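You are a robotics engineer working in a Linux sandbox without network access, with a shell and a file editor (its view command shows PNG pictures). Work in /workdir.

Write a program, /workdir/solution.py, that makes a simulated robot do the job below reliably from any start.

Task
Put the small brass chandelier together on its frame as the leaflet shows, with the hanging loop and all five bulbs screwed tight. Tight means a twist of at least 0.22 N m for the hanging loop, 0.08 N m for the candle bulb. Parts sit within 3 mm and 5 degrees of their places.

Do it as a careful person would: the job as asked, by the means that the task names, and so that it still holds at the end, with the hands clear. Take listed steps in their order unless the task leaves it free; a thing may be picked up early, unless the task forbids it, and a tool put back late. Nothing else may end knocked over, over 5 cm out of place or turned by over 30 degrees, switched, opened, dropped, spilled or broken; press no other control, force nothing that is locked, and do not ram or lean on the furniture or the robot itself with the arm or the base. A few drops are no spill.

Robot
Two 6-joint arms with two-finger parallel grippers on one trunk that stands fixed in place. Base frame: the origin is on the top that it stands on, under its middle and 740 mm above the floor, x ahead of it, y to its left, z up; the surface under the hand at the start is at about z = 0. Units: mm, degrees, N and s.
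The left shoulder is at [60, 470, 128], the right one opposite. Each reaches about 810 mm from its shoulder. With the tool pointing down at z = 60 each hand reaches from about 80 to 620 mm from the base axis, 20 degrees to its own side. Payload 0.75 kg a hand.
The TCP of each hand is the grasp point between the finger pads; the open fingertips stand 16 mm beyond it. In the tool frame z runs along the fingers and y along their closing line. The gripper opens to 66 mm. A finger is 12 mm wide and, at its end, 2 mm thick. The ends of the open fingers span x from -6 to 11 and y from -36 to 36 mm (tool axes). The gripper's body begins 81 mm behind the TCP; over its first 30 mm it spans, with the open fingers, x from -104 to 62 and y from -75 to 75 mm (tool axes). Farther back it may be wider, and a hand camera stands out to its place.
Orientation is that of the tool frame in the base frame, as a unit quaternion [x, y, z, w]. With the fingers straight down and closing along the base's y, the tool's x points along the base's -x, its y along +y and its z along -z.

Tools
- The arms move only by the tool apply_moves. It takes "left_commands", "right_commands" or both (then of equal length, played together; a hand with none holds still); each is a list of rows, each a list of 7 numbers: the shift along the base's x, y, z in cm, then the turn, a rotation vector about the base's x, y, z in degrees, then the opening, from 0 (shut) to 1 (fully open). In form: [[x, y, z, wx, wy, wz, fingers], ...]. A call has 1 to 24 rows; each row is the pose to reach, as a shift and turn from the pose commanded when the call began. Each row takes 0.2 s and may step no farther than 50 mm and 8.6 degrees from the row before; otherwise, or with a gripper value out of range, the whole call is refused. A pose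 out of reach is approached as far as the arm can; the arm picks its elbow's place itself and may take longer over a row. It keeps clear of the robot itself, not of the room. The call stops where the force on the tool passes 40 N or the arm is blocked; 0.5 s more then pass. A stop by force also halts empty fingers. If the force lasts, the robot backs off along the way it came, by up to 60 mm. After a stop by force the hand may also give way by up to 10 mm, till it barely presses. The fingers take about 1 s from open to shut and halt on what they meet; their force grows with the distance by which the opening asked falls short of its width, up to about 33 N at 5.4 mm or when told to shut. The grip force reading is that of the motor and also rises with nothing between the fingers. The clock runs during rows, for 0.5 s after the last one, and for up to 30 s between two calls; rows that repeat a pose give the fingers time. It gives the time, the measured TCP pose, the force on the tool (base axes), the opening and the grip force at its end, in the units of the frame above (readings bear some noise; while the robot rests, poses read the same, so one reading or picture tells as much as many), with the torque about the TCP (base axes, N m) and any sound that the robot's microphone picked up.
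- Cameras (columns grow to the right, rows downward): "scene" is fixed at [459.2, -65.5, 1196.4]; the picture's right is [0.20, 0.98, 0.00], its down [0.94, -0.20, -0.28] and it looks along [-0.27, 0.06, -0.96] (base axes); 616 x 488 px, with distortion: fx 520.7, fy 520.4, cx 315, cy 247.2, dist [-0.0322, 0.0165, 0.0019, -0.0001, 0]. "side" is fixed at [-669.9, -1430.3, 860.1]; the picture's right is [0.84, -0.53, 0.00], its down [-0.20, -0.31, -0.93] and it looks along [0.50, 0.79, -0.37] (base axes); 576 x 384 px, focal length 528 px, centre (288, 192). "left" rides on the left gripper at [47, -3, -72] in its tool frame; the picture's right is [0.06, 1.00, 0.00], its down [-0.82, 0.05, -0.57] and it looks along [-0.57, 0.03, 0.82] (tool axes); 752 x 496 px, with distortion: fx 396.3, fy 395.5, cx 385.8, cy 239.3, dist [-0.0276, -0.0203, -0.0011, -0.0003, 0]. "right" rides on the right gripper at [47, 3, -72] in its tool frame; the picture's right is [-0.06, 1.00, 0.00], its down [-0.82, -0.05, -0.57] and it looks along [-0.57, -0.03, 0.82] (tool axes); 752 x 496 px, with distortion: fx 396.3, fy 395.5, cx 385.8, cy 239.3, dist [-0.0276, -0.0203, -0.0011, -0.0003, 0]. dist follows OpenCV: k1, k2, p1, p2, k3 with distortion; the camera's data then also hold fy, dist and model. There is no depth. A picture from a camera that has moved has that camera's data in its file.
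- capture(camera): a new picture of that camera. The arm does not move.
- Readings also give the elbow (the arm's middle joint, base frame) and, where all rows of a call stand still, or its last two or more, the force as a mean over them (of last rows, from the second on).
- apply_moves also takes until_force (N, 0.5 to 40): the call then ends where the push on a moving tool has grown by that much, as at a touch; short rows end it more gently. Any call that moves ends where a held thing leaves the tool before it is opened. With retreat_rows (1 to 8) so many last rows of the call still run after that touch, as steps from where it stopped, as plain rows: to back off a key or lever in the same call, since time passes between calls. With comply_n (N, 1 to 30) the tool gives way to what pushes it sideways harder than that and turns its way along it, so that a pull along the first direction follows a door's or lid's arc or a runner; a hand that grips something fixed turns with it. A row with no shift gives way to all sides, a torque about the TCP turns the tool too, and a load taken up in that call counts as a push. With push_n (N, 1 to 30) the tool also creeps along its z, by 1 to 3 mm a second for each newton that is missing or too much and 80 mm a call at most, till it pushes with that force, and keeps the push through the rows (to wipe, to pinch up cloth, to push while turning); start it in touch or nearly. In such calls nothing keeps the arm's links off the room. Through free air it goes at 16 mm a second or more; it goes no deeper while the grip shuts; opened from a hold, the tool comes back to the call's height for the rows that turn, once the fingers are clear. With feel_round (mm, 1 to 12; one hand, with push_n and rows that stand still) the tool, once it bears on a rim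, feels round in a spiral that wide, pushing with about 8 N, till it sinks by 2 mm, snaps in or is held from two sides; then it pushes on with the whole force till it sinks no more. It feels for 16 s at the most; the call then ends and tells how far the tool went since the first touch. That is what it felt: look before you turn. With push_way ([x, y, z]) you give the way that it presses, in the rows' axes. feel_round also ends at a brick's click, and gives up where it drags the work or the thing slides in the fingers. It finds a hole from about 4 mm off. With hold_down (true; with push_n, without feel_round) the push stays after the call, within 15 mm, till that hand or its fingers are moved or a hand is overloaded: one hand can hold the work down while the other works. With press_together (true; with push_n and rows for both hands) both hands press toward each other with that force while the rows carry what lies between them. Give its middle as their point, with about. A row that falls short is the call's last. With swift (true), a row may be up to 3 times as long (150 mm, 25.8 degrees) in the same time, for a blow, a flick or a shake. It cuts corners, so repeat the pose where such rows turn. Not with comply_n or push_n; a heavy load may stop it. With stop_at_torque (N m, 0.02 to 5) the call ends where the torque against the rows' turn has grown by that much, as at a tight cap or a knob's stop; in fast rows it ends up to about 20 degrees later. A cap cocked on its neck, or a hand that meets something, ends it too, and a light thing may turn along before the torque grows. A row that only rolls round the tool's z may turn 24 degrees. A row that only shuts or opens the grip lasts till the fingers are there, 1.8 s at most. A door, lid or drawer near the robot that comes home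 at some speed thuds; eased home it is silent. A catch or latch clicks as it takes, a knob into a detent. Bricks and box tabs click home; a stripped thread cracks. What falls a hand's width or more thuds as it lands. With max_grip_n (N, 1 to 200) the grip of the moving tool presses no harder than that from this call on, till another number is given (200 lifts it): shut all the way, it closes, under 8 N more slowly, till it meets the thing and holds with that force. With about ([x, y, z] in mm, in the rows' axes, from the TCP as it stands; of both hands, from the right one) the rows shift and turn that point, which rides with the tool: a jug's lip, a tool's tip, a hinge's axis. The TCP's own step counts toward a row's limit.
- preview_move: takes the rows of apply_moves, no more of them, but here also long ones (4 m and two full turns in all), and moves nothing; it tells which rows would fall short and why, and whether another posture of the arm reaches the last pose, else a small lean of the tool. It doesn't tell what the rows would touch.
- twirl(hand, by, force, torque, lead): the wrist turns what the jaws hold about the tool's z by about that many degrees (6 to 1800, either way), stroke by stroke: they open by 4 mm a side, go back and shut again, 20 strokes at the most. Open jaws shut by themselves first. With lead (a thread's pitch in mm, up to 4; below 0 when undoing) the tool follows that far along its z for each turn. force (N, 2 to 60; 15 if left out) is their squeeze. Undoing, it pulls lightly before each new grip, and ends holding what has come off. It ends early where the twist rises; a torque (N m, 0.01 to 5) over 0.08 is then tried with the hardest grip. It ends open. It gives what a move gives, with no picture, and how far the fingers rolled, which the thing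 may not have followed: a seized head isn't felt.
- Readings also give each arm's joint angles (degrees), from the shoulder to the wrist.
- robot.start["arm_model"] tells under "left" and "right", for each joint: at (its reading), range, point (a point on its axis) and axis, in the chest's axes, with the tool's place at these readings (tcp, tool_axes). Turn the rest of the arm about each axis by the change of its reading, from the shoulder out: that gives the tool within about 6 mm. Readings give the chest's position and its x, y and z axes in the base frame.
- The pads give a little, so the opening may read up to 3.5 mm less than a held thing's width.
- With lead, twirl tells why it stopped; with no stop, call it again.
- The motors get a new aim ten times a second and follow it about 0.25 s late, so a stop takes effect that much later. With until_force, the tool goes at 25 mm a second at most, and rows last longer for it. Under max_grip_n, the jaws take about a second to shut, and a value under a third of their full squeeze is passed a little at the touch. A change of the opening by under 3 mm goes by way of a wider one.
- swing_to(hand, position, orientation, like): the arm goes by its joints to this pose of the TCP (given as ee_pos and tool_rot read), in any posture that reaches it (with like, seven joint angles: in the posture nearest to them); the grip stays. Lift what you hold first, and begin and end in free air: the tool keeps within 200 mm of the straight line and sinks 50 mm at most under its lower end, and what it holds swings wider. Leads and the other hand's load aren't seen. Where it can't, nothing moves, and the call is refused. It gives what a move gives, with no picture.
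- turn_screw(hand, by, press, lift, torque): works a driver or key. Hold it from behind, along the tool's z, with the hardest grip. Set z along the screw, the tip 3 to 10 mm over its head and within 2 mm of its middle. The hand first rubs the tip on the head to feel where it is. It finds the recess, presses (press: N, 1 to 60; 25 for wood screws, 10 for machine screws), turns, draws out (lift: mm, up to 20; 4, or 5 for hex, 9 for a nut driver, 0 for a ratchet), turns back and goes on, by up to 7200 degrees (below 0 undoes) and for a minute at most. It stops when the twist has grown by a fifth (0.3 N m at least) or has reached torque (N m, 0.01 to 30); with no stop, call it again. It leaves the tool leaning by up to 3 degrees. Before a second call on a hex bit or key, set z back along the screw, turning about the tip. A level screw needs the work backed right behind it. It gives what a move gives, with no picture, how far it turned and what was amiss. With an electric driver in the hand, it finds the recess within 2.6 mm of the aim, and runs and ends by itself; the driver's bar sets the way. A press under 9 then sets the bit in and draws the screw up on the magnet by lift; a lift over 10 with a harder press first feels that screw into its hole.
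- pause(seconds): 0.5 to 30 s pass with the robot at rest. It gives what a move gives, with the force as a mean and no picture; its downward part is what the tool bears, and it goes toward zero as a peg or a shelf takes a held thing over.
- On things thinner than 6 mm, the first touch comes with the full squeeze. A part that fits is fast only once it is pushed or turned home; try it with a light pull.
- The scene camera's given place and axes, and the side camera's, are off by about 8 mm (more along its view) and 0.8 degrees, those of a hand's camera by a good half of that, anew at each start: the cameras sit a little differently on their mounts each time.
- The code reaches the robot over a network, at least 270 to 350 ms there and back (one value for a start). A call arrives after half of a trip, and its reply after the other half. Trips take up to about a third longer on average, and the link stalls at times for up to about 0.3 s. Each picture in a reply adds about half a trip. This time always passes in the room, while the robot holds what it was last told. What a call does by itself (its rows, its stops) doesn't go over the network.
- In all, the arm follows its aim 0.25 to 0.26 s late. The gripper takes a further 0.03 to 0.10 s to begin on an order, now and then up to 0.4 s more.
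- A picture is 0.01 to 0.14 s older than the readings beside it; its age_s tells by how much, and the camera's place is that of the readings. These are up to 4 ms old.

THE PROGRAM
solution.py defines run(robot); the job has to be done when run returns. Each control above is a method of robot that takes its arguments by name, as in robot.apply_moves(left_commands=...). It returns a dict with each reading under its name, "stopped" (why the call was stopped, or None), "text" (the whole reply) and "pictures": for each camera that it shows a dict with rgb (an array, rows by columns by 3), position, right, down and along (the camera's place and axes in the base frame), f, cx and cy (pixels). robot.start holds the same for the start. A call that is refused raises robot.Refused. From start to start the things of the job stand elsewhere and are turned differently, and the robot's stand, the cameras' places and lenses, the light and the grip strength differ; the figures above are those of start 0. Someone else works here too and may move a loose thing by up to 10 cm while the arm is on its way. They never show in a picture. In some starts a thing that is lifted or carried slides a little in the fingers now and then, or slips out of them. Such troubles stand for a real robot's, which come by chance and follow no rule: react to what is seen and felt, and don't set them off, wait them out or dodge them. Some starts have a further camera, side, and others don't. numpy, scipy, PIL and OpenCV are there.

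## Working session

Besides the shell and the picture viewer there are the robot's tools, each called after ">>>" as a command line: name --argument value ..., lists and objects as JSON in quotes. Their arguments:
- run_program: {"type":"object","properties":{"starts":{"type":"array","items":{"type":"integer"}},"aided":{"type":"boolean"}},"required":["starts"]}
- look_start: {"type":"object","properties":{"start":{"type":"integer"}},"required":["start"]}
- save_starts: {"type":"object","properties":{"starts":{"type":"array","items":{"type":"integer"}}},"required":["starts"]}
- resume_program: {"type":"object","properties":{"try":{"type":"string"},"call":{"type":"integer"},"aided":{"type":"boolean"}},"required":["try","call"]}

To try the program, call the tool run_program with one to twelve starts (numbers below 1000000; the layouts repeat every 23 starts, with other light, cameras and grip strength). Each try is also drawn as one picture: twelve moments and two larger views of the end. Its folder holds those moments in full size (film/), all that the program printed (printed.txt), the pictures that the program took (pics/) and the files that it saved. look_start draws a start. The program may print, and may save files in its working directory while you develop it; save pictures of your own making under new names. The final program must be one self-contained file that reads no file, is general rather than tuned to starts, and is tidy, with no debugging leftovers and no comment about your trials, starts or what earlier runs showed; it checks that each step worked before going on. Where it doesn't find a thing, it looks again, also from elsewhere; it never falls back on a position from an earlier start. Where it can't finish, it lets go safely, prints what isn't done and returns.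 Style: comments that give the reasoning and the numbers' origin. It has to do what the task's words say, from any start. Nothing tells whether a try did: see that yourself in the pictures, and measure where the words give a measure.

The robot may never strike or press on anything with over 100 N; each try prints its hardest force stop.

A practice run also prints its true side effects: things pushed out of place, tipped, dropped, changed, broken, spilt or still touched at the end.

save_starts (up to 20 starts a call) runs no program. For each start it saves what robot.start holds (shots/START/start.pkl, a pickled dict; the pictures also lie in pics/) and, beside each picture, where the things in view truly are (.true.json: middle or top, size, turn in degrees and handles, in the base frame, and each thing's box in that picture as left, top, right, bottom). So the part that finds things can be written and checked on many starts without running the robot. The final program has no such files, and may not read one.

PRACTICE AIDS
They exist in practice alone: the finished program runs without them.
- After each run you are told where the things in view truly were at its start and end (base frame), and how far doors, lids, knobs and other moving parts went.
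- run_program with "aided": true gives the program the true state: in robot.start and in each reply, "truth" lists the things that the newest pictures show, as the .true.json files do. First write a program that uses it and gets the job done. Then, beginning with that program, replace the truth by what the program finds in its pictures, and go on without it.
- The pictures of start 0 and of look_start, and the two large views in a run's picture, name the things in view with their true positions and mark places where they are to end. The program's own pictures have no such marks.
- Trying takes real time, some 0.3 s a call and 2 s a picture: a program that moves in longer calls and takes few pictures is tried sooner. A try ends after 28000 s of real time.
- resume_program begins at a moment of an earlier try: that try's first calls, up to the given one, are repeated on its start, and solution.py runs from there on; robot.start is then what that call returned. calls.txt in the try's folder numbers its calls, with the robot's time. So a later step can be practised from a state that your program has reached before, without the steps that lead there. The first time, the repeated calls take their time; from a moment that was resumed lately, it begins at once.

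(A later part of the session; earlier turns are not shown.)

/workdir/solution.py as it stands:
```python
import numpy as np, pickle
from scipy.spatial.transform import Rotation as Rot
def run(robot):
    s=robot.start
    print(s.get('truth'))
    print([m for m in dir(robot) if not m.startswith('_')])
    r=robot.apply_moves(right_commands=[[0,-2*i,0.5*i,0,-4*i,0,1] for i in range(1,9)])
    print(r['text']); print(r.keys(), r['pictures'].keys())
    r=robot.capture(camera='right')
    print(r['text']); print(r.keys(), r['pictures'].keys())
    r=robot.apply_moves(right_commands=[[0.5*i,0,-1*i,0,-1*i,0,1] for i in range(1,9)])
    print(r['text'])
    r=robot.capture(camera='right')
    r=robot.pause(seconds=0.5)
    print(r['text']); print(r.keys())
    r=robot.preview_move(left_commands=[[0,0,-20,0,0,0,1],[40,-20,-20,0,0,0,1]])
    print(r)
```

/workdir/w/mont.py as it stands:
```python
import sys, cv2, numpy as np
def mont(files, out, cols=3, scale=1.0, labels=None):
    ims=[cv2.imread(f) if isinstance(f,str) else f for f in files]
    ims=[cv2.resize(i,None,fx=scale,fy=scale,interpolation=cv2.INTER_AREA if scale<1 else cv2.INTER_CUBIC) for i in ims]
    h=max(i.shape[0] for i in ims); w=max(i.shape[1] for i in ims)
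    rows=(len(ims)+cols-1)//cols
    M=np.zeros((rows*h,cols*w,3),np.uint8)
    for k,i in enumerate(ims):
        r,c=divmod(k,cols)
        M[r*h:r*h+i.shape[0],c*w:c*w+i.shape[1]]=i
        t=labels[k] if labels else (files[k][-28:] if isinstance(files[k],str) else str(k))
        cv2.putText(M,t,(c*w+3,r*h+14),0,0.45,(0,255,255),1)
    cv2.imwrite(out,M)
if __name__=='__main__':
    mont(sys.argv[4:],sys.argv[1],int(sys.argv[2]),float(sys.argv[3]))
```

View /workdir/w/a.png

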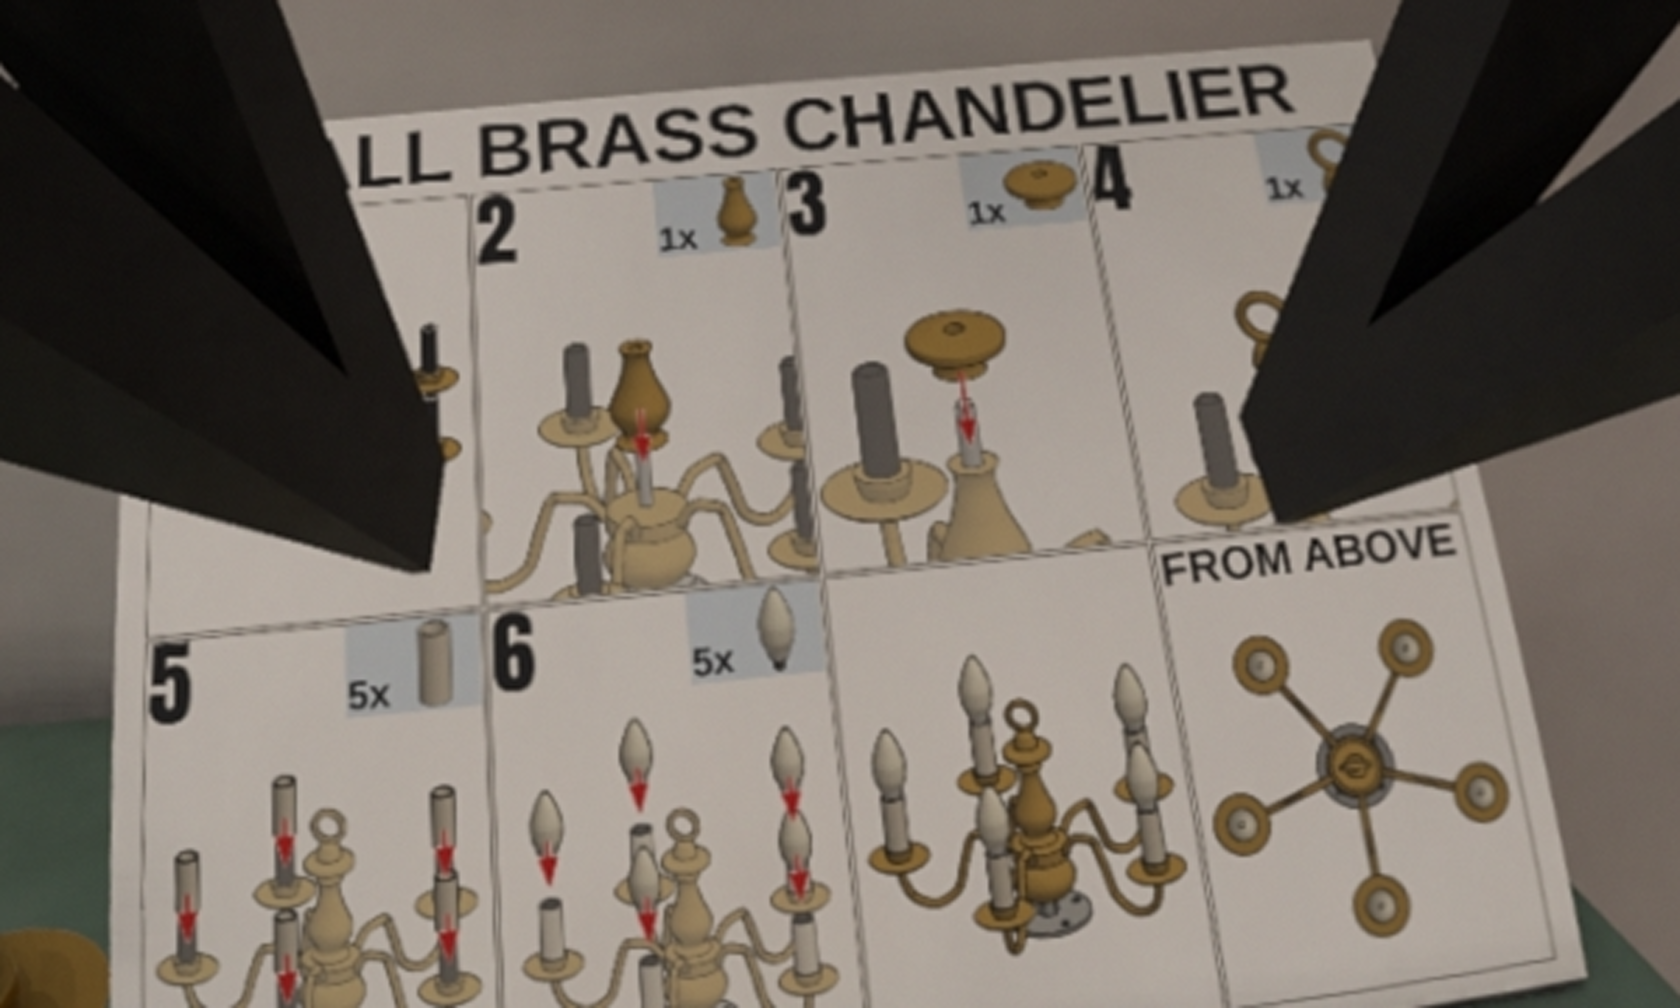

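View /workdir/w/c.png

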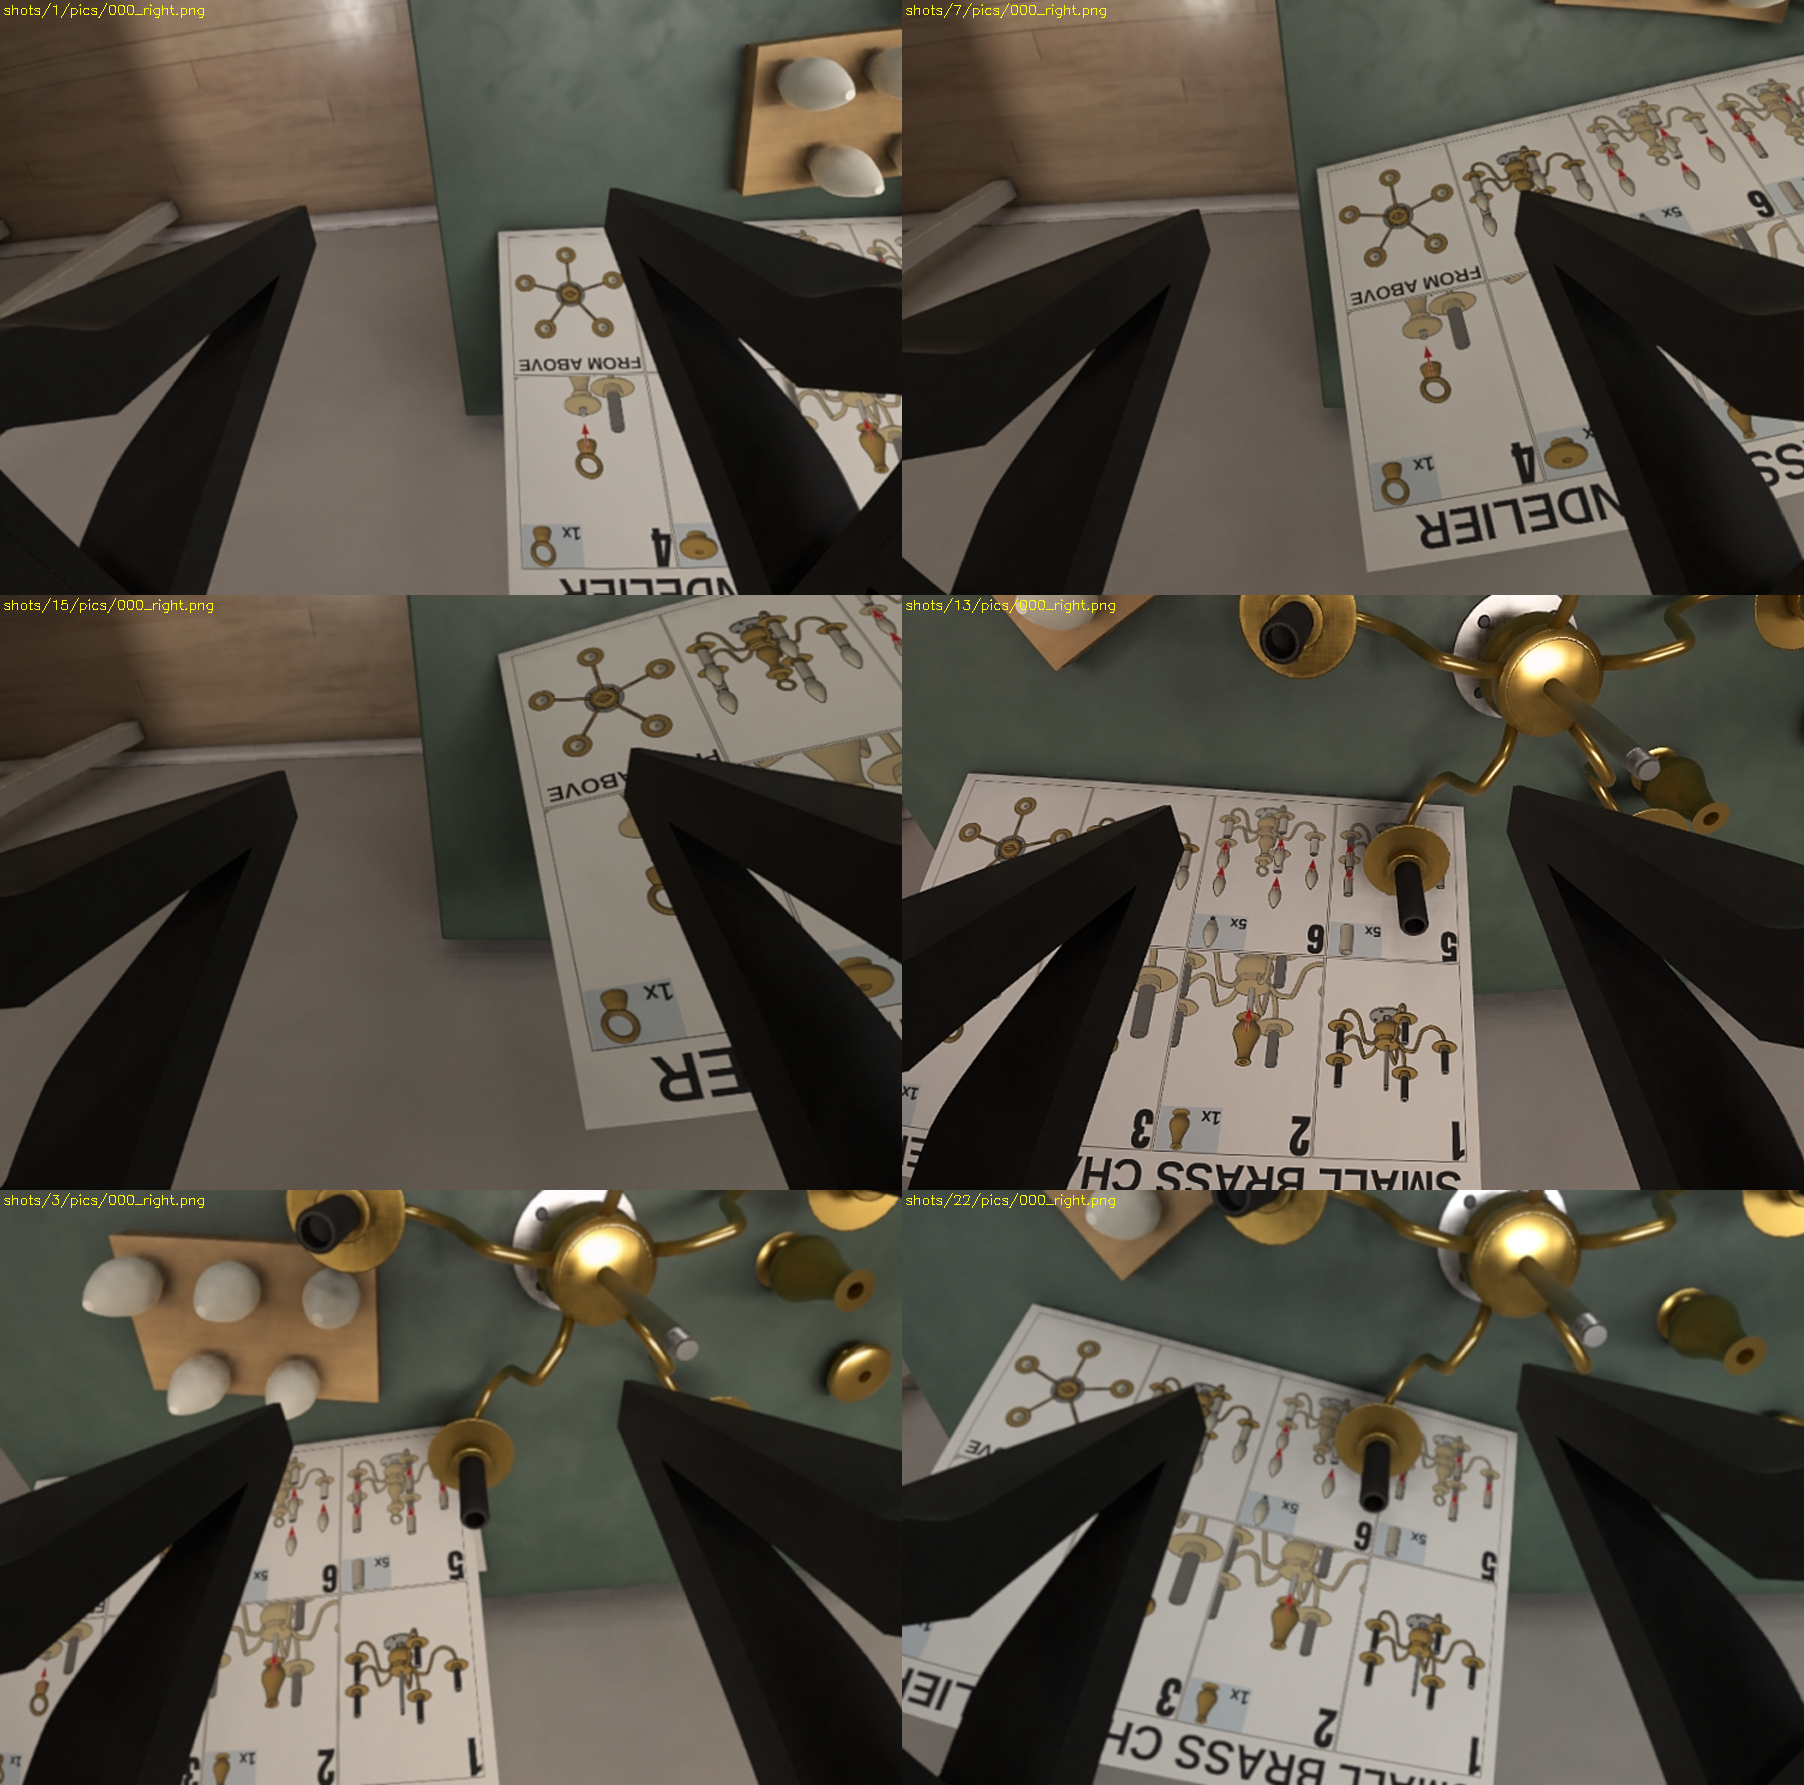

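```bash
cd /workdir; cat > w/explib.py <<'E'
import numpy as np, pickle, time
from scipy.spatial.transform import Rotation as Rot
R0=np.diag([-1.,1,-1])
def ori(yaw,pitch=0,roll=0):
    return Rot.from_euler('ZYX',[yaw,-pitch,roll],degrees=True).as_matrix()@R0
class Ex:
    def __init__(s,robot):
        s.robot=robot; s.r=robot.start; s.log=[]; s.n=0
        s.cmd={h:s.pose(h) for h in('left','right')}
        s.grip={h:min(1,s.r[h+'_grip_width']/66) for h in('left','right')}
        s.log.append(dict(kind='start',r={k:v for k,v in s.r.items() if k!='pictures'}))
    def pose(s,h):
        return np.array(s.r[h+'_ee_pos']),Rot.from_quat(s.r[h+'_tool_rot']).as_matrix()
    def call(s,name,**kw):
        r=getattr(s.robot,name)(**kw); s.n+=1
        if 'left_ee_pos' in r: s.r=r
        s.log.append(dict(kind=name,n=s.n,kw=kw,cmd=dict(s.cmd),r={k:v for k,v in r.items() if k!='pictures'},state={k:v for k,v in s.r.items() if k not in('pictures','text','truth')}))
        if r['stopped']: print('STOP',s.n,r['stopped'])
        return r
    def go(s,h,p,R=None,g=None,step=45,hold=1,**kw):
        p0,Ra=s.cmd[h]
        if R is None: R=Ra
        if g is not None: s.grip[h]=g
        d=np.array(p,float)-p0; w=np.degrees(Rot.from_matrix(R@Ra.T).as_rotvec())
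        n=int(max(1,np.ceil(np.linalg.norm(d)/step),np.ceil(np.linalg.norm(w)/8)))
        k=int(np.ceil(n/(24-hold))); m=int(np.ceil(n/k))
        for j in range(k):
            rows=[[*(d/k*i/m/10),*(w/k*i/m),s.grip[h]] for i in range(1,m+1)]
            rows=[[float(x) for x in r] for r in rows+[rows[-1]]*hold]
            s.cmd[h]=(p0+d*(j+1)/k,Rot.from_rotvec(np.radians(w)*(j+1)/k).as_matrix()@Ra)
            r=s.call('apply_moves',**{h+'_commands':rows},**kw)
        return r
    def err(s,h):
        p,R=s.pose(h); pc,Rc=s.cmd[h]
        return np.round(p-pc,1),np.round(np.degrees(Rot.from_matrix(R@Rc.T).as_rotvec()),1)
    def snap(s,c): return s.call('capture',camera=c)
    def save(s): pickle.dump(s.log,open('log.pkl','wb'))
E
cat w/explib.py > solution.py; cat >> solution.py <<'E'
def run(robot):
    e=Ex(robot)
    def v(h,p,*a,g=None):
        r=e.go(h,p,ori(*a),g=g); e.snap(h); print(e.n,h,p,a,e.err(h),e.r[h+'_joint angles'],e.r[h+'_wrist_force'])
        for l in r['text'].split('\n'):
            if 'short' in l or 'reach' in l: print(l)
    try:
        e.go('right',[250,-330,340],ori(0))
        L='left'
        v(L,[270,100,380],-30,0)
        v(L,[220,60,360],-20,-10)
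        v(L,[260,120,340],-63,-10)
        v(L,[300,160,340],-90,-10)
        v(L,[340,140,340],-120,-10)
        v(L,[320,60,340],-150,-10)
        v(L,[260,120,340],-63,-10)
        v(L,[200,200,320],-63,10)
        v(L,[180,230,260],-63,25)
        v(L,[190,240,200],-63,45)
        v(L,[200,230,170],-63,55)
        v(L,[260,250,170],-80,55)
        v(L,[240,280,170],-40,30)
        v(L,[250,290,130],-10,20)
        v(L,[260,300,110],20,20)
        v(L,[280,330,110],30,0)
        v(L,[250,300,250],0,0)
        v(L,[250,330,300],0,0,g=0.5)
        v(L,[250,330,300],0,0,g=0.0)
        e.snap(L)
        e.go(L,[250,330,330],ori(0),g=1)
        e.snap('scene')
        L='right'
        v(L,[270,-100,380],30,0)
        v(L,[220,-60,360],20,-10)
        v(L,[260,-120,340],63,-10)
        v(L,[300,-160,340],90,-10)
        v(L,[340,-140,340],120,-10)
        v(L,[320,-60,340],150,-10)
        v(L,[260,-120,340],63,-10)
        v(L,[200,-200,320],63,10)
        v(L,[180,-230,260],63,25)
        v(L,[190,-240,200],63,45)
        v(L,[190,-250,180],63,55)
        v(L,[180,-300,180],20,20)
        v(L,[170,-280,130],0,20)
        v(L,[250,-330,300],0,0)
        e.snap('side')
    finally: e.save()
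E
```

```text
(no output)
```

>>> run_program --starts '[0]'

```text
start 0: the program ran to its end; ended at 81 s after 71 calls; force stops 0; side effects: none; picture: runs/005_start0/film.png
truly, at the start (base frame, mm): brass column middle [379.0, 128.0, 41.0], turned -98.0 degrees; brass crown middle [371.0, 381.0, 12.0], turned -87.0 degrees; candle sleeve middle [223.0, 453.0, 29.0], turned -75.0 degrees; candle sleeve middle [67.0, 191.0, 29.0], turned -119.0 degrees; candle sleeve middle [190.0, 303.0, 29.0], turned -53.0 degrees; candle sleeve middle [135.0, 310.0, 29.0], turned -106.0 degrees; candle sleeve middle [297.0, 242.0, 29.0], turned -117.0 degrees; hanging loop middle [313.0, 314.0, 27.0], turned -109.0 degrees; candle bulb middle [291.0, -203.0, 52.0], turned -110.0 degrees; candle bulb middle [269.0, -265.0, 52.0], turned -110.0 degrees; candle bulb middle [247.0, -328.0, 52.0], turned -110.0 degrees; candle bulb middle [342.0, -256.0, 52.0], turned -110.0 degrees; candle bulb middle [320.0, -319.0, 52.0], turned -110.0 degrees; bulb holder middle [300.0, -276.0, 11.0], turned -110.0 degrees; leaflet middle [547.0, -286.0, 133.0], turned -90.0 degrees
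truly, at the end (base frame, mm): brass column middle [379.0, 128.0, 41.0], turned -98.0 degrees; brass crown middle [371.0, 381.0, 12.0], turned -87.0 degrees; candle sleeve middle [223.0, 453.0, 29.0], turned -75.0 degrees; candle sleeve middle [67.0, 191.0, 29.0], turned -119.0 degrees; candle sleeve middle [190.0, 303.0, 29.0], turned -53.0 degrees; candle sleeve middle [135.0, 310.0, 29.0], turned -106.0 degrees; candle sleeve middle [297.0, 242.0, 29.0], turned -117.0 degrees; hanging loop middle [313.0, 314.0, 27.0], turned -109.0 degrees; candle bulb middle [291.0, -203.0, 52.0], turned -110.0 degrees; candle bulb middle [269.0, -265.0, 52.0], turned -110.0 degrees; candle bulb middle [247.0, -328.0, 52.0], turned -110.0 degrees; candle bulb middle [342.0, -256.0, 52.0], turned -110.0 degrees; candle bulb middle [320.0, -319.0, 52.0], turned -110.0 degrees; bulb holder middle [300.0, -276.0, 11.0], turned -110.0 degrees; leaflet middle [547.0, -286.0, 133.0], turned -90.0 degrees; tall side middle [270.0, 724.0, 51.0], turned 0.0 degrees
d out of reach, approached as far as the arm can: row 6 (row 6: joint 5 at its end (1 is at the shoulder); short by 41.0 mm and 5.0 degrees)
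46 right [220, -60, 360] (20, -10) (array([ 37.4, -74.4,  10.4]), array([ 4. , -7.8,  3.2])) [58.8, 17.4, 0.0, 37.3, 1.7, 125.9, 36.5] [-1.8, -1.3, -1.7]
right hand out of reach, approached as far as the arm can: row 1 (row 1: joint 5 at its end (1 is at the shoulder); short by 22.0 mm and 5.0 degrees)
48 right [260, -120, 340] (63, -10) (array([ 40.8, -70.2,   4.6]), array([ 7.8, -1.8,  2.9])) [48.8, 9.4, 0.0, 55.0, 1.1, 118.3, -16.9] [4.0, 3.2, 3.4]
50 right [300, -160, 340] (90, -10) (array([ 39.9, -73.1,   4.8]), array([8.1, 3. , 3.1])) [40.2, 9.3, 0.0, 55.0, 0.2, 118.9, -53.2] [-0.7, -0.8, -1.6]
52 right [340, -140, 340] (120, -10) (array([ 38.7, -74.6,  10.5]), array([6.9, 6.8, 2.9])) [38.9, 21.6, 0.0, 35.1, -0.4, 125.6, -84.6] [-4.8, -2.6, -4.4]
54 right [320, -60, 340] (150, -10) (array([  56. , -145.5,    8.9]), array([  4.6,   8.3, -23.4])) [40.3, 22.3, 0.0, 34.2, -0.9, 125.5, -87.0] [-1.6, -0.5, -0.3]
right hand out of reach, approached as far as the arm can: row 1 (row 1: joint 5 at its end (1 is at the shoulder); short by 11.0 mm and 4.0 degrees)
56 right [260, -120, 340] (63, -10) (array([  58.5, -143. ,    6.7]), array([  6.5,  -4. , -22.9])) [38.2, 0.9, 0.0, 65.7, 0.9, 115.9, -1.7] [2.8, 2.1, 2.4]
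58 right [200, -200, 320] (63, 10) (array([  56.7, -143.1,    9.8]), array([ 10.7,   2.8, -22.1])) [21.3, -29.7, 0.0, 100.0, 13.6, 96.5, -15.8] [1.7, 1.3, 1.6]
60 right [180, -230, 260] (63, 25) (array([  54.7, -145. ,   11.4]), array([ 13.4,   7.6, -19.2])) [-3.1, -44.0, 0.0, 124.1, 31.6, 87.0, -41.6] [1.7, -0.2, 1.8]
62 right [190, -240, 200] (63, 45) (array([  54.4, -145.4,   12.7]), array([ 15.9,  12.3, -13.9])) [-28.1, -43.7, 0.0, 144.4, 54.0, 85.9, -76.6] [-0.9, -0.1, 1.6]
64 right [190, -250, 180] (63, 55) (array([  54.2, -145.5,   12.8]), array([ 17. ,  14. , -10.6])) [-39.5, -38.0, 0.0, 151.7, 60.9, 91.0, -93.9] [0.5, -0.2, 1.0]
66 right [180, -300, 180] (20, 20) (array([  51. , -145.8,    7.6]), array([ 13.4,  -4. , -20.4])) [-9.9, -56.0, 0.0, 142.7, 16.5, 69.5, -9.6] [-1.5, 0.2, -2.0]
68 right [170, -280, 130] (0, 20) (array([  54.1, -146.5,   14.4]), array([ 11. ,  -9.3, -20.5])) [30.5, -58.2, 0.0, 151.8, -15.3, 60.5, 57.8] [-0.2, -0.4, 1.1]
70 right [250, -330, 300] (0, 0) (array([  54.7, -144.7,    8.4]), array([  2.9,  -8.4, -22.9])) [-2.4, -25.3, 0.0, 99.6, 1.6, 97.0, 20.9] [-2.0, -0.8, -2.6]
```

```bash
cd /workdir; ls runs; cat runs/*5_start0/printed.txt
```

```text
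003_start0
004_start19
005_start0
3 left [270, 100, 380] (-30, 0) (array([ -0.9,  -1.1, -31.7]), array([-0. ,  0.4, 13.3])) [60.4, 25.4, 0.0, 29.0, 0.5, 125.7, 44.0] [-3.8, 4.7, -3.4]
left hand out of reach, approached as far as the arm can: row 3 (row 3: joint 5 at its end (1 is at the shoulder); short by 15.0 mm and 6.0 degrees)
5 left [220, 60, 360] (-20, -10) (array([ 42.1,  33.8, -15.3]), array([-2.8, -8.3,  4.9])) [61.3, 25.4, 0.0, 30.0, 1.3, 125.4, 46.8] [0.0, -1.2, 1.0]
left hand out of reach, approached as far as the arm can: row 1 (row 1: joint 5 at its end (1 is at the shoulder); short by 22.0 mm and 5.0 degrees)
7 left [260, 120, 340] (-63, -10) (array([ 43.3,  29.8, -22.4]), array([-6.5, -2.6,  4.8])) [52.5, 15.1, 0.0, 52.5, 0.6, 115.5, -5.6] [2.9, -3.9, 3.1]
9 left [300, 160, 340] (-90, -10) (array([ 43.7,  30.3, -20.9]), array([-7.9,  1.5,  4.9])) [44.6, 14.2, 0.0, 53.4, 0.0, 115.4, -40.7] [1.8, -1.5, 1.0]
11 left [340, 140, 340] (-120, -10) (array([ 40.2,  32.9, -17.1]), array([-7.2,  5.4,  5.1])) [43.1, 25.5, 0.0, 34.7, -0.7, 121.6, -72.3] [-3.4, 4.3, -3.8]
13 left [320, 60, 340] (-150, -10) (array([ 53.7,  90.1, -18.2]), array([-5. ,  7.7, 25.7])) [45.9, 30.5, 0.0, 26.0, -1.0, 125.2, -79.1] [-3.4, 3.2, -3.5]
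left hand out of reach, approached as far as the arm can: row 2 (row 2: joint 5 at its end (1 is at the shoulder); short by 16.0 mm and 6.0 degrees)
15 left [260, 120, 340] (-63, -10) (array([ 56. ,  87.5, -22. ]), array([-5.9, -4.6, 25.2])) [45.4, 6.3, 0.0, 64.7, 0.6, 111.5, 7.7] [2.6, -3.0, 3.0]
17 left [200, 200, 320] (-63, 10) (array([ 54.3,  90.5, -17.3]), array([-10.4,   3.1,  24.3])) [35.6, -26.9, 0.0, 103.5, 9.5, 87.8, -1.3] [2.2, -0.5, 2.2]
19 left [180, 230, 260] (-63, 25) (array([ 54.3,  91.1, -16.4]), array([-13.1,   8.4,  21.8])) [20.9, -43.2, 0.0, 128.8, 23.9, 70.8, -20.1] [1.6, -0.5, 1.5]
21 left [190, 240, 200] (-63, 45) (array([ 53.4,  90.1, -14.1]), array([-16.5,  13.6,  15.7])) [-2.8, -46.8, 0.0, 150.9, 56.3, 63.3, -62.6] [0.5, -0.2, 0.2]
23 left [200, 230, 170] (-63, 55) (array([ 52.9,  89. , -13.1]), array([-17.8,  15.9,  11.7])) [-5.4, -38.8, 0.0, 159.8, 75.6, 60.5, -86.8] [-0.2, 0.2, 1.0]
25 left [260, 250, 170] (-80, 55) (array([ 50.4,  88.9, -16.2]), array([-12.3,  21.5,  12.2])) [-11.7, -11.5, 0.0, 141.4, 67.5, 75.9, -100.9] [-2.1, -0.9, 0.2]
27 left [240, 280, 170] (-40, 30) (array([ 52.3,  91.7, -16.7]), array([-17.1,   3.7,  20.6])) [6.0, -39.9, 0.0, 146.8, 31.5, 44.7, -25.7] [2.0, 1.5, 0.1]
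29 left [250, 290, 130] (-10, 20) (array([ 51. ,  92.2, -15.1]), array([-12.7,  -6.7,  22.8])) [25.0, -32.8, 0.0, 147.0, -10.5, 37.9, 46.9] [-1.2, 0.9, -0.3]
31 left [260, 300, 110] (20, 20) (array([ 49.8,  94. , -16.8]), array([ -7.3, -12. ,  22.8])) [34.2, -23.1, 0.0, 145.2, -33.4, 44.6, 100.8] [-1.4, 0.9, -0.6]
33 left [280, 330, 110] (30, 0) (array([ 48.8,  91.5, -16.3]), array([ 2.3, -8.6, 25.1])) [14.6, -13.9, 0.0, 132.2, -7.2, 55.4, 73.5] [-2.2, 0.8, -1.5]
35 left [250, 300, 250] (0, 0) (array([ 54.3,  90.7, -19.9]), array([-2.2, -7.9, 25.6])) [19.7, -24.5, 0.0, 114.1, -2.3, 82.7, 45.3] [-0.2, 0.0, -1.6]
37 left [250, 330, 300] (0, 0) (array([ 54.9,  90.1, -20.6]), array([-2.2, -8. , 25. ])) [12.6, -25.2, 0.0, 105.2, -1.3, 92.0, 37.5] [1.0, 0.0, -2.0]
39 left [250, 330, 300] (0, 0) (array([ 54.1,  89.8, -19.4]), array([-2.2, -7.9, 25.1])) [12.6, -25.2, 0.0, 104.9, -1.3, 92.3, 37.5] [-1.1, 0.6, -1.9]
44 right [270, -100, 380] (30, 0) (array([ -5.2, -40.6,  -6.3]), array([ 0.4,  0.3, -5. ])) [57.9, 16.9, 0.0, 37.2, 0.6, 125.7, 33.3] [-2.2, -5.2, -4.0]
right hand out of reach, approached as far as the arm can: row 6 (row 6: joint 5 at its end (1 is at the shoulder); short by 41.0 mm and 5.0 degrees)
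46 right [220, -60, 360] (20, -10) (array([ 37.4, -74.4,  10.4]), array([ 4. , -7.8,  3.2])) [58.8, 17.4, 0.0, 37.3, 1.7, 125.9, 36.5] [-1.8, -1.3, -1.7]
right hand out of reach, approached as far as the arm can: row 1 (row 1: joint 5 at its end (1 is at the shoulder); short by 22.0 mm and 5.0 degrees)
48 right [260, -120, 340] (63, -10) (array([ 40.8, -70.2,   4.6]), array([ 7.8, -1.8,  2.9])) [48.8, 9.4, 0.0, 55.0, 1.1, 118.3, -16.9] [4.0, 3.2, 3.4]
50 right [300, -160, 340] (90, -10) (array([ 39.9, -73.1,   4.8]), array([8.1, 3. , 3.1])) [40.2, 9.3, 0.0, 55.0, 0.2, 118.9, -53.2] [-0.7, -0.8, -1.6]
52 right [340, -140, 340] (120, -10) (array([ 38.7, -74.6,  10.5]), array([6.9, 6.8, 2.9])) [38.9, 21.6, 0.0, 35.1, -0.4, 125.6, -84.6] [-4.8, -2.6, -4.4]
54 right [320, -60, 340] (150, -10) (array([  56. , -145.5,    8.9]), array([  4.6,   8.3, -23.4])) [40.3, 22.3, 0.0, 34.2, -0.9, 125.5, -87.0] [-1.6, -0.5, -0.3]
right hand out of reach, approached as far as the arm can: row 1 (row 1: joint 5 at its end (1 is at the shoulder); short by 11.0 mm and 4.0 degrees)
56 right [260, -120, 340] (63, -10) (array([  58.5, -143. ,    6.7]), array([  6.5,  -4. , -22.9])) [38.2, 0.9, 0.0, 65.7, 0.9, 115.9, -1.7] [2.8, 2.1, 2.4]
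58 right [200, -200, 320] (63, 10) (array([  56.7, -143.1,    9.8]), array([ 10.7,   2.8, -22.1])) [21.3, -29.7, 0.0, 100.0, 13.6, 96.5, -15.8] [1.7, 1.3, 1.6]
60 right [180, -230, 260] (63, 25) (array([  54.7, -145. ,   11.4]), array([ 13.4,   7.6, -19.2])) [-3.1, -44.0, 0.0, 124.1, 31.6, 87.0, -41.6] [1.7, -0.2, 1.8]
62 right [190, -240, 200] (63, 45) (array([  54.4, -145.4,   12.7]), array([ 15.9,  12.3, -13.9])) [-28.1, -43.7, 0.0, 144.4, 54.0, 85.9, -76.6] [-0.9, -0.1, 1.6]
64 right [190, -250, 180] (63, 55) (array([  54.2, -145.5,   12.8]), array([ 17. ,  14. , -10.6])) [-39.5, -38.0, 0.0, 151.7, 60.9, 91.0, -93.9] [0.5, -0.2, 1.0]
66 right [180, -300, 180] (20, 20) (array([  51. , -145.8,    7.6]), array([ 13.4,  -4. , -20.4])) [-9.9, -56.0, 0.0, 142.7, 16.5, 69.5, -9.6] [-1.5, 0.2, -2.0]
68 right [170, -280, 130] (0, 20) (array([  54.1, -146.5,   14.4]), array([ 11. ,  -9.3, -20.5])) [30.5, -58.2, 0.0, 151.8, -15.3, 60.5, 57.8] [-0.2, -0.4, 1.1]
70 right [250, -330, 300] (0, 0) (array([  54.7, -144.7,    8.4]), array([  2.9,  -8.4, -22.9])) [-2.4, -25.3, 0.0, 99.6, 1.6, 97.0, 20.9] [-2.0, -0.8, -2.6]
```

```bash
cd /workdir; ls runs/005_start0 runs/005_start0/pics | tr '\n' ' '; python3 w/mont.py w/a.png 3 0.85 runs/005_start0/pics/0{03,07,09,11,13,15,17,19,21,23,25,27}_left.png
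```

```text
runs/005_start0: calls.txt film film.png log.pkl pics printed.txt solution.py  runs/005_start0/pics: 000_left.json 000_left.png 000_right.json 000_right.png 000_scene.json 000_scene.png 000_side.json 000_side.png 003_left.json 003_left.png 005_left.json 005_left.png 008_left.json 008_left.png 010_left.json 010_left.png 013_left.json 013_left.png 015_left.json 015_left.png 018_left.json 018_left.png 020_left.json 020_left.png 022_left.json 022_left.png 025_left.json 025_left.png 027_left.json 027_left.png 029_left.json 029_left.png 032_left.json 032_left.png 034_left.json 034_left.png 036_left.json 036_left.png 039_left.json 039_left.png 041_left.json 041_left.png 043_left.json 043_left.png 046_left.json 046_left.png 047_left.json 047_left.png 049_scene.json 049_scene.png 051_right.json 051_right.png 053_right.json 053_right.png 056_right.json 056_right.png 058_right.json 058_right.png 060_right.json 060_right.png 063_right.json 063_right.png 065_right.json 065_right.png 068_right.json 068_right.png 070_right.json 070_right.png 072_right.json 072_right.png 075_right.json 075_right.png 077_right.json 077_right.png 080_right.json 080_right.png 082_right.json 082_right.png 083_side.json 083_side.png [ WARN:0@0.027] global loadsave.cpp:275 findDecoder imread_('runs/005_start0/pics/007_left.png'): can't open/read file: check file path/integrity
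[ WARN:0@0.027] global loadsave.cpp:275 findDecoder imread_('runs/005_start0/pics/009_left.png'): can't open/read file: check file path/integrity
[ WARN:0@0.027] global loadsave.cpp:275 findDecoder imread_('runs/005_start0/pics/011_left.png'): can't open/read file: check file path/integrity
[ WARN:0@0.056] global loadsave.cpp:275 findDecoder imread_('runs/005_start0/pics/017_left.png'): can't open/read file: check file path/integrity
[ WARN:0@0.056] global loadsave.cpp:275 findDecoder imread_('runs/005_start0/pics/019_left.png'): can't open/read file: check file path/integrity
[ WARN:0@0.056] global loadsave.cpp:275 findDecoder imread_('runs/005_start0/pics/021_left.png'): can't open/read file: check file path/integrity
[ WARN:0@0.056] global loadsave.cpp:275 findDecoder imread_('runs/005_start0/pics/023_left.png'): can't open/read file: check file path/integrity
Traceback (most recent call last):
  File "/workdir/w/mont.py", line 15, in <module>
    mont(sys.argv[4:],sys.argv[1],int(sys.argv[2]),float(sys.argv[3]))
    ~~~~^^^^^^^^^^^^^^^^^^^^^^^^^^^^^^^^^^^^^^^^^^^^^^^^^^^^^^^^^^^^^^
  File "/workdir/w/mont.py", line 4, in mont
    ims=[cv2.resize(i,None,fx=scale,fy=scale,interpolation=cv2.INTER_AREA if scale<1 else cv2.INTER_CUBIC) for i in ims]
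         ~~~~~~~~~~^^^^^^^^^^^^^^^^^^^^^^^^^^^^^^^^^^^^^^^^^^^^^^^^^^^^^^^^^^^^^^^^^^^^^^^^^^^^^^^^^^^^^^^
cv2.error: OpenCV(4.12.0) /io/opencv/modules/imgproc/src/resize.cpp:4208: error: (-215:Assertion failed) !ssize.empty() in function 'resize'
```

View /workdir/w/a.png

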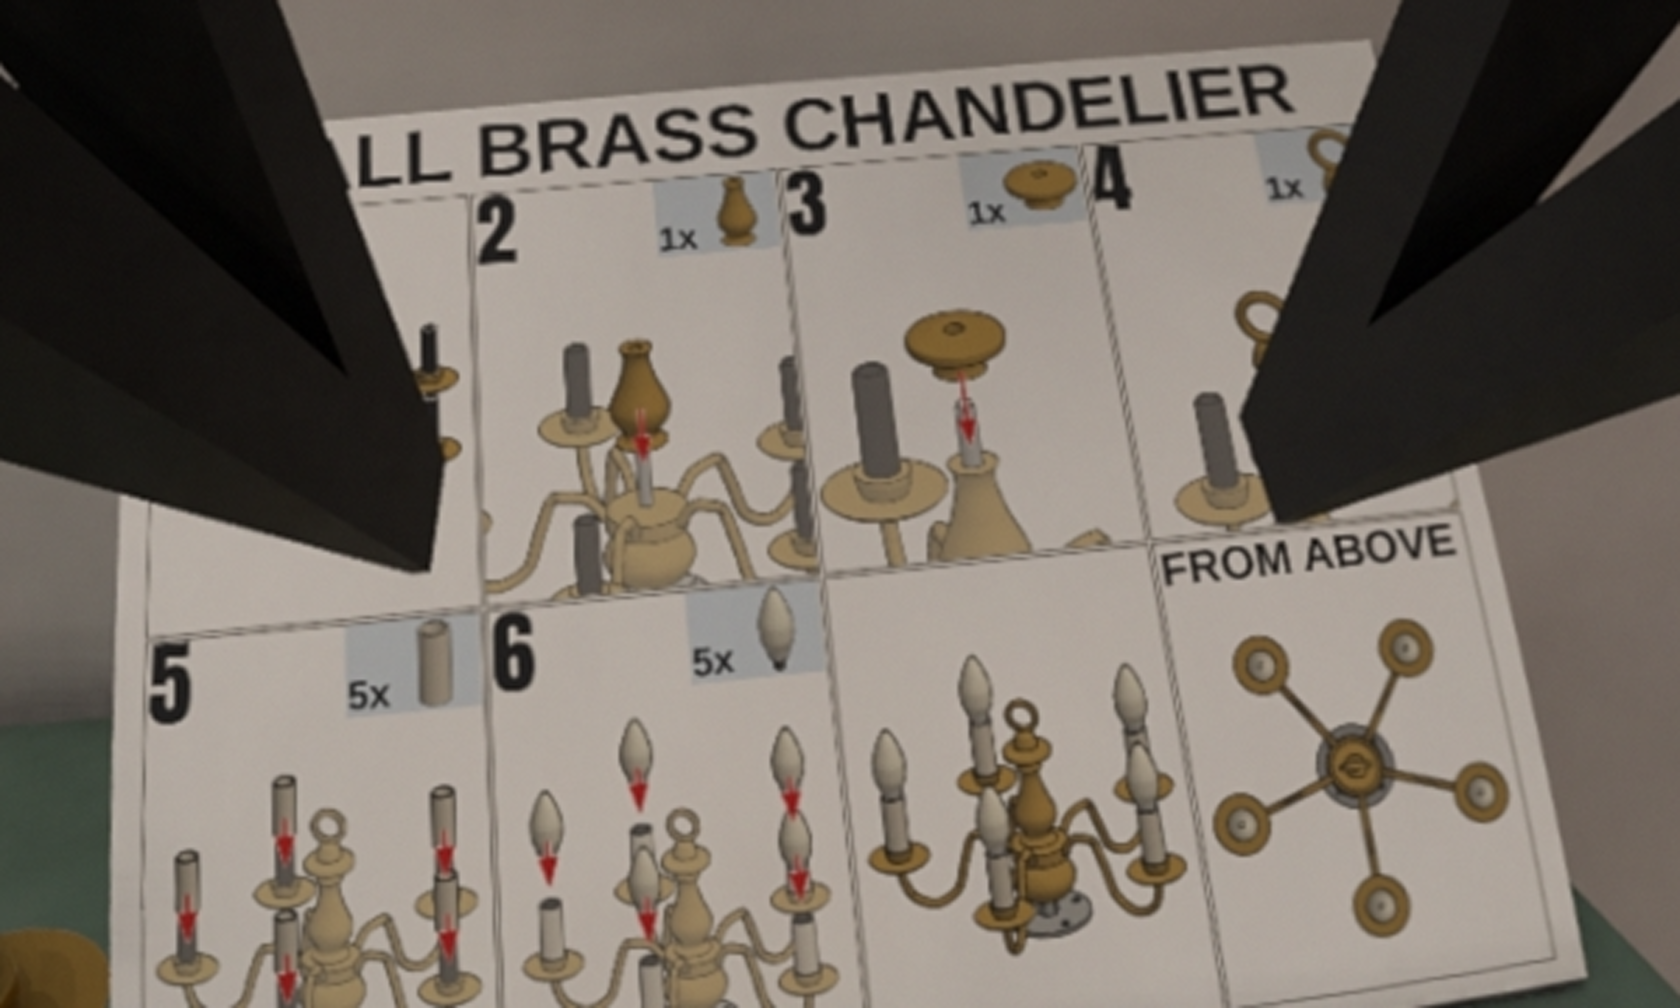

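```bash
cd /workdir; python3 w/mont.py w/a.png 3 0.85 $(ls runs/005_start0/pics/*_left.png | sed -n '2p;4,15p;17p;19,20p')
```

```text
(no output)
```

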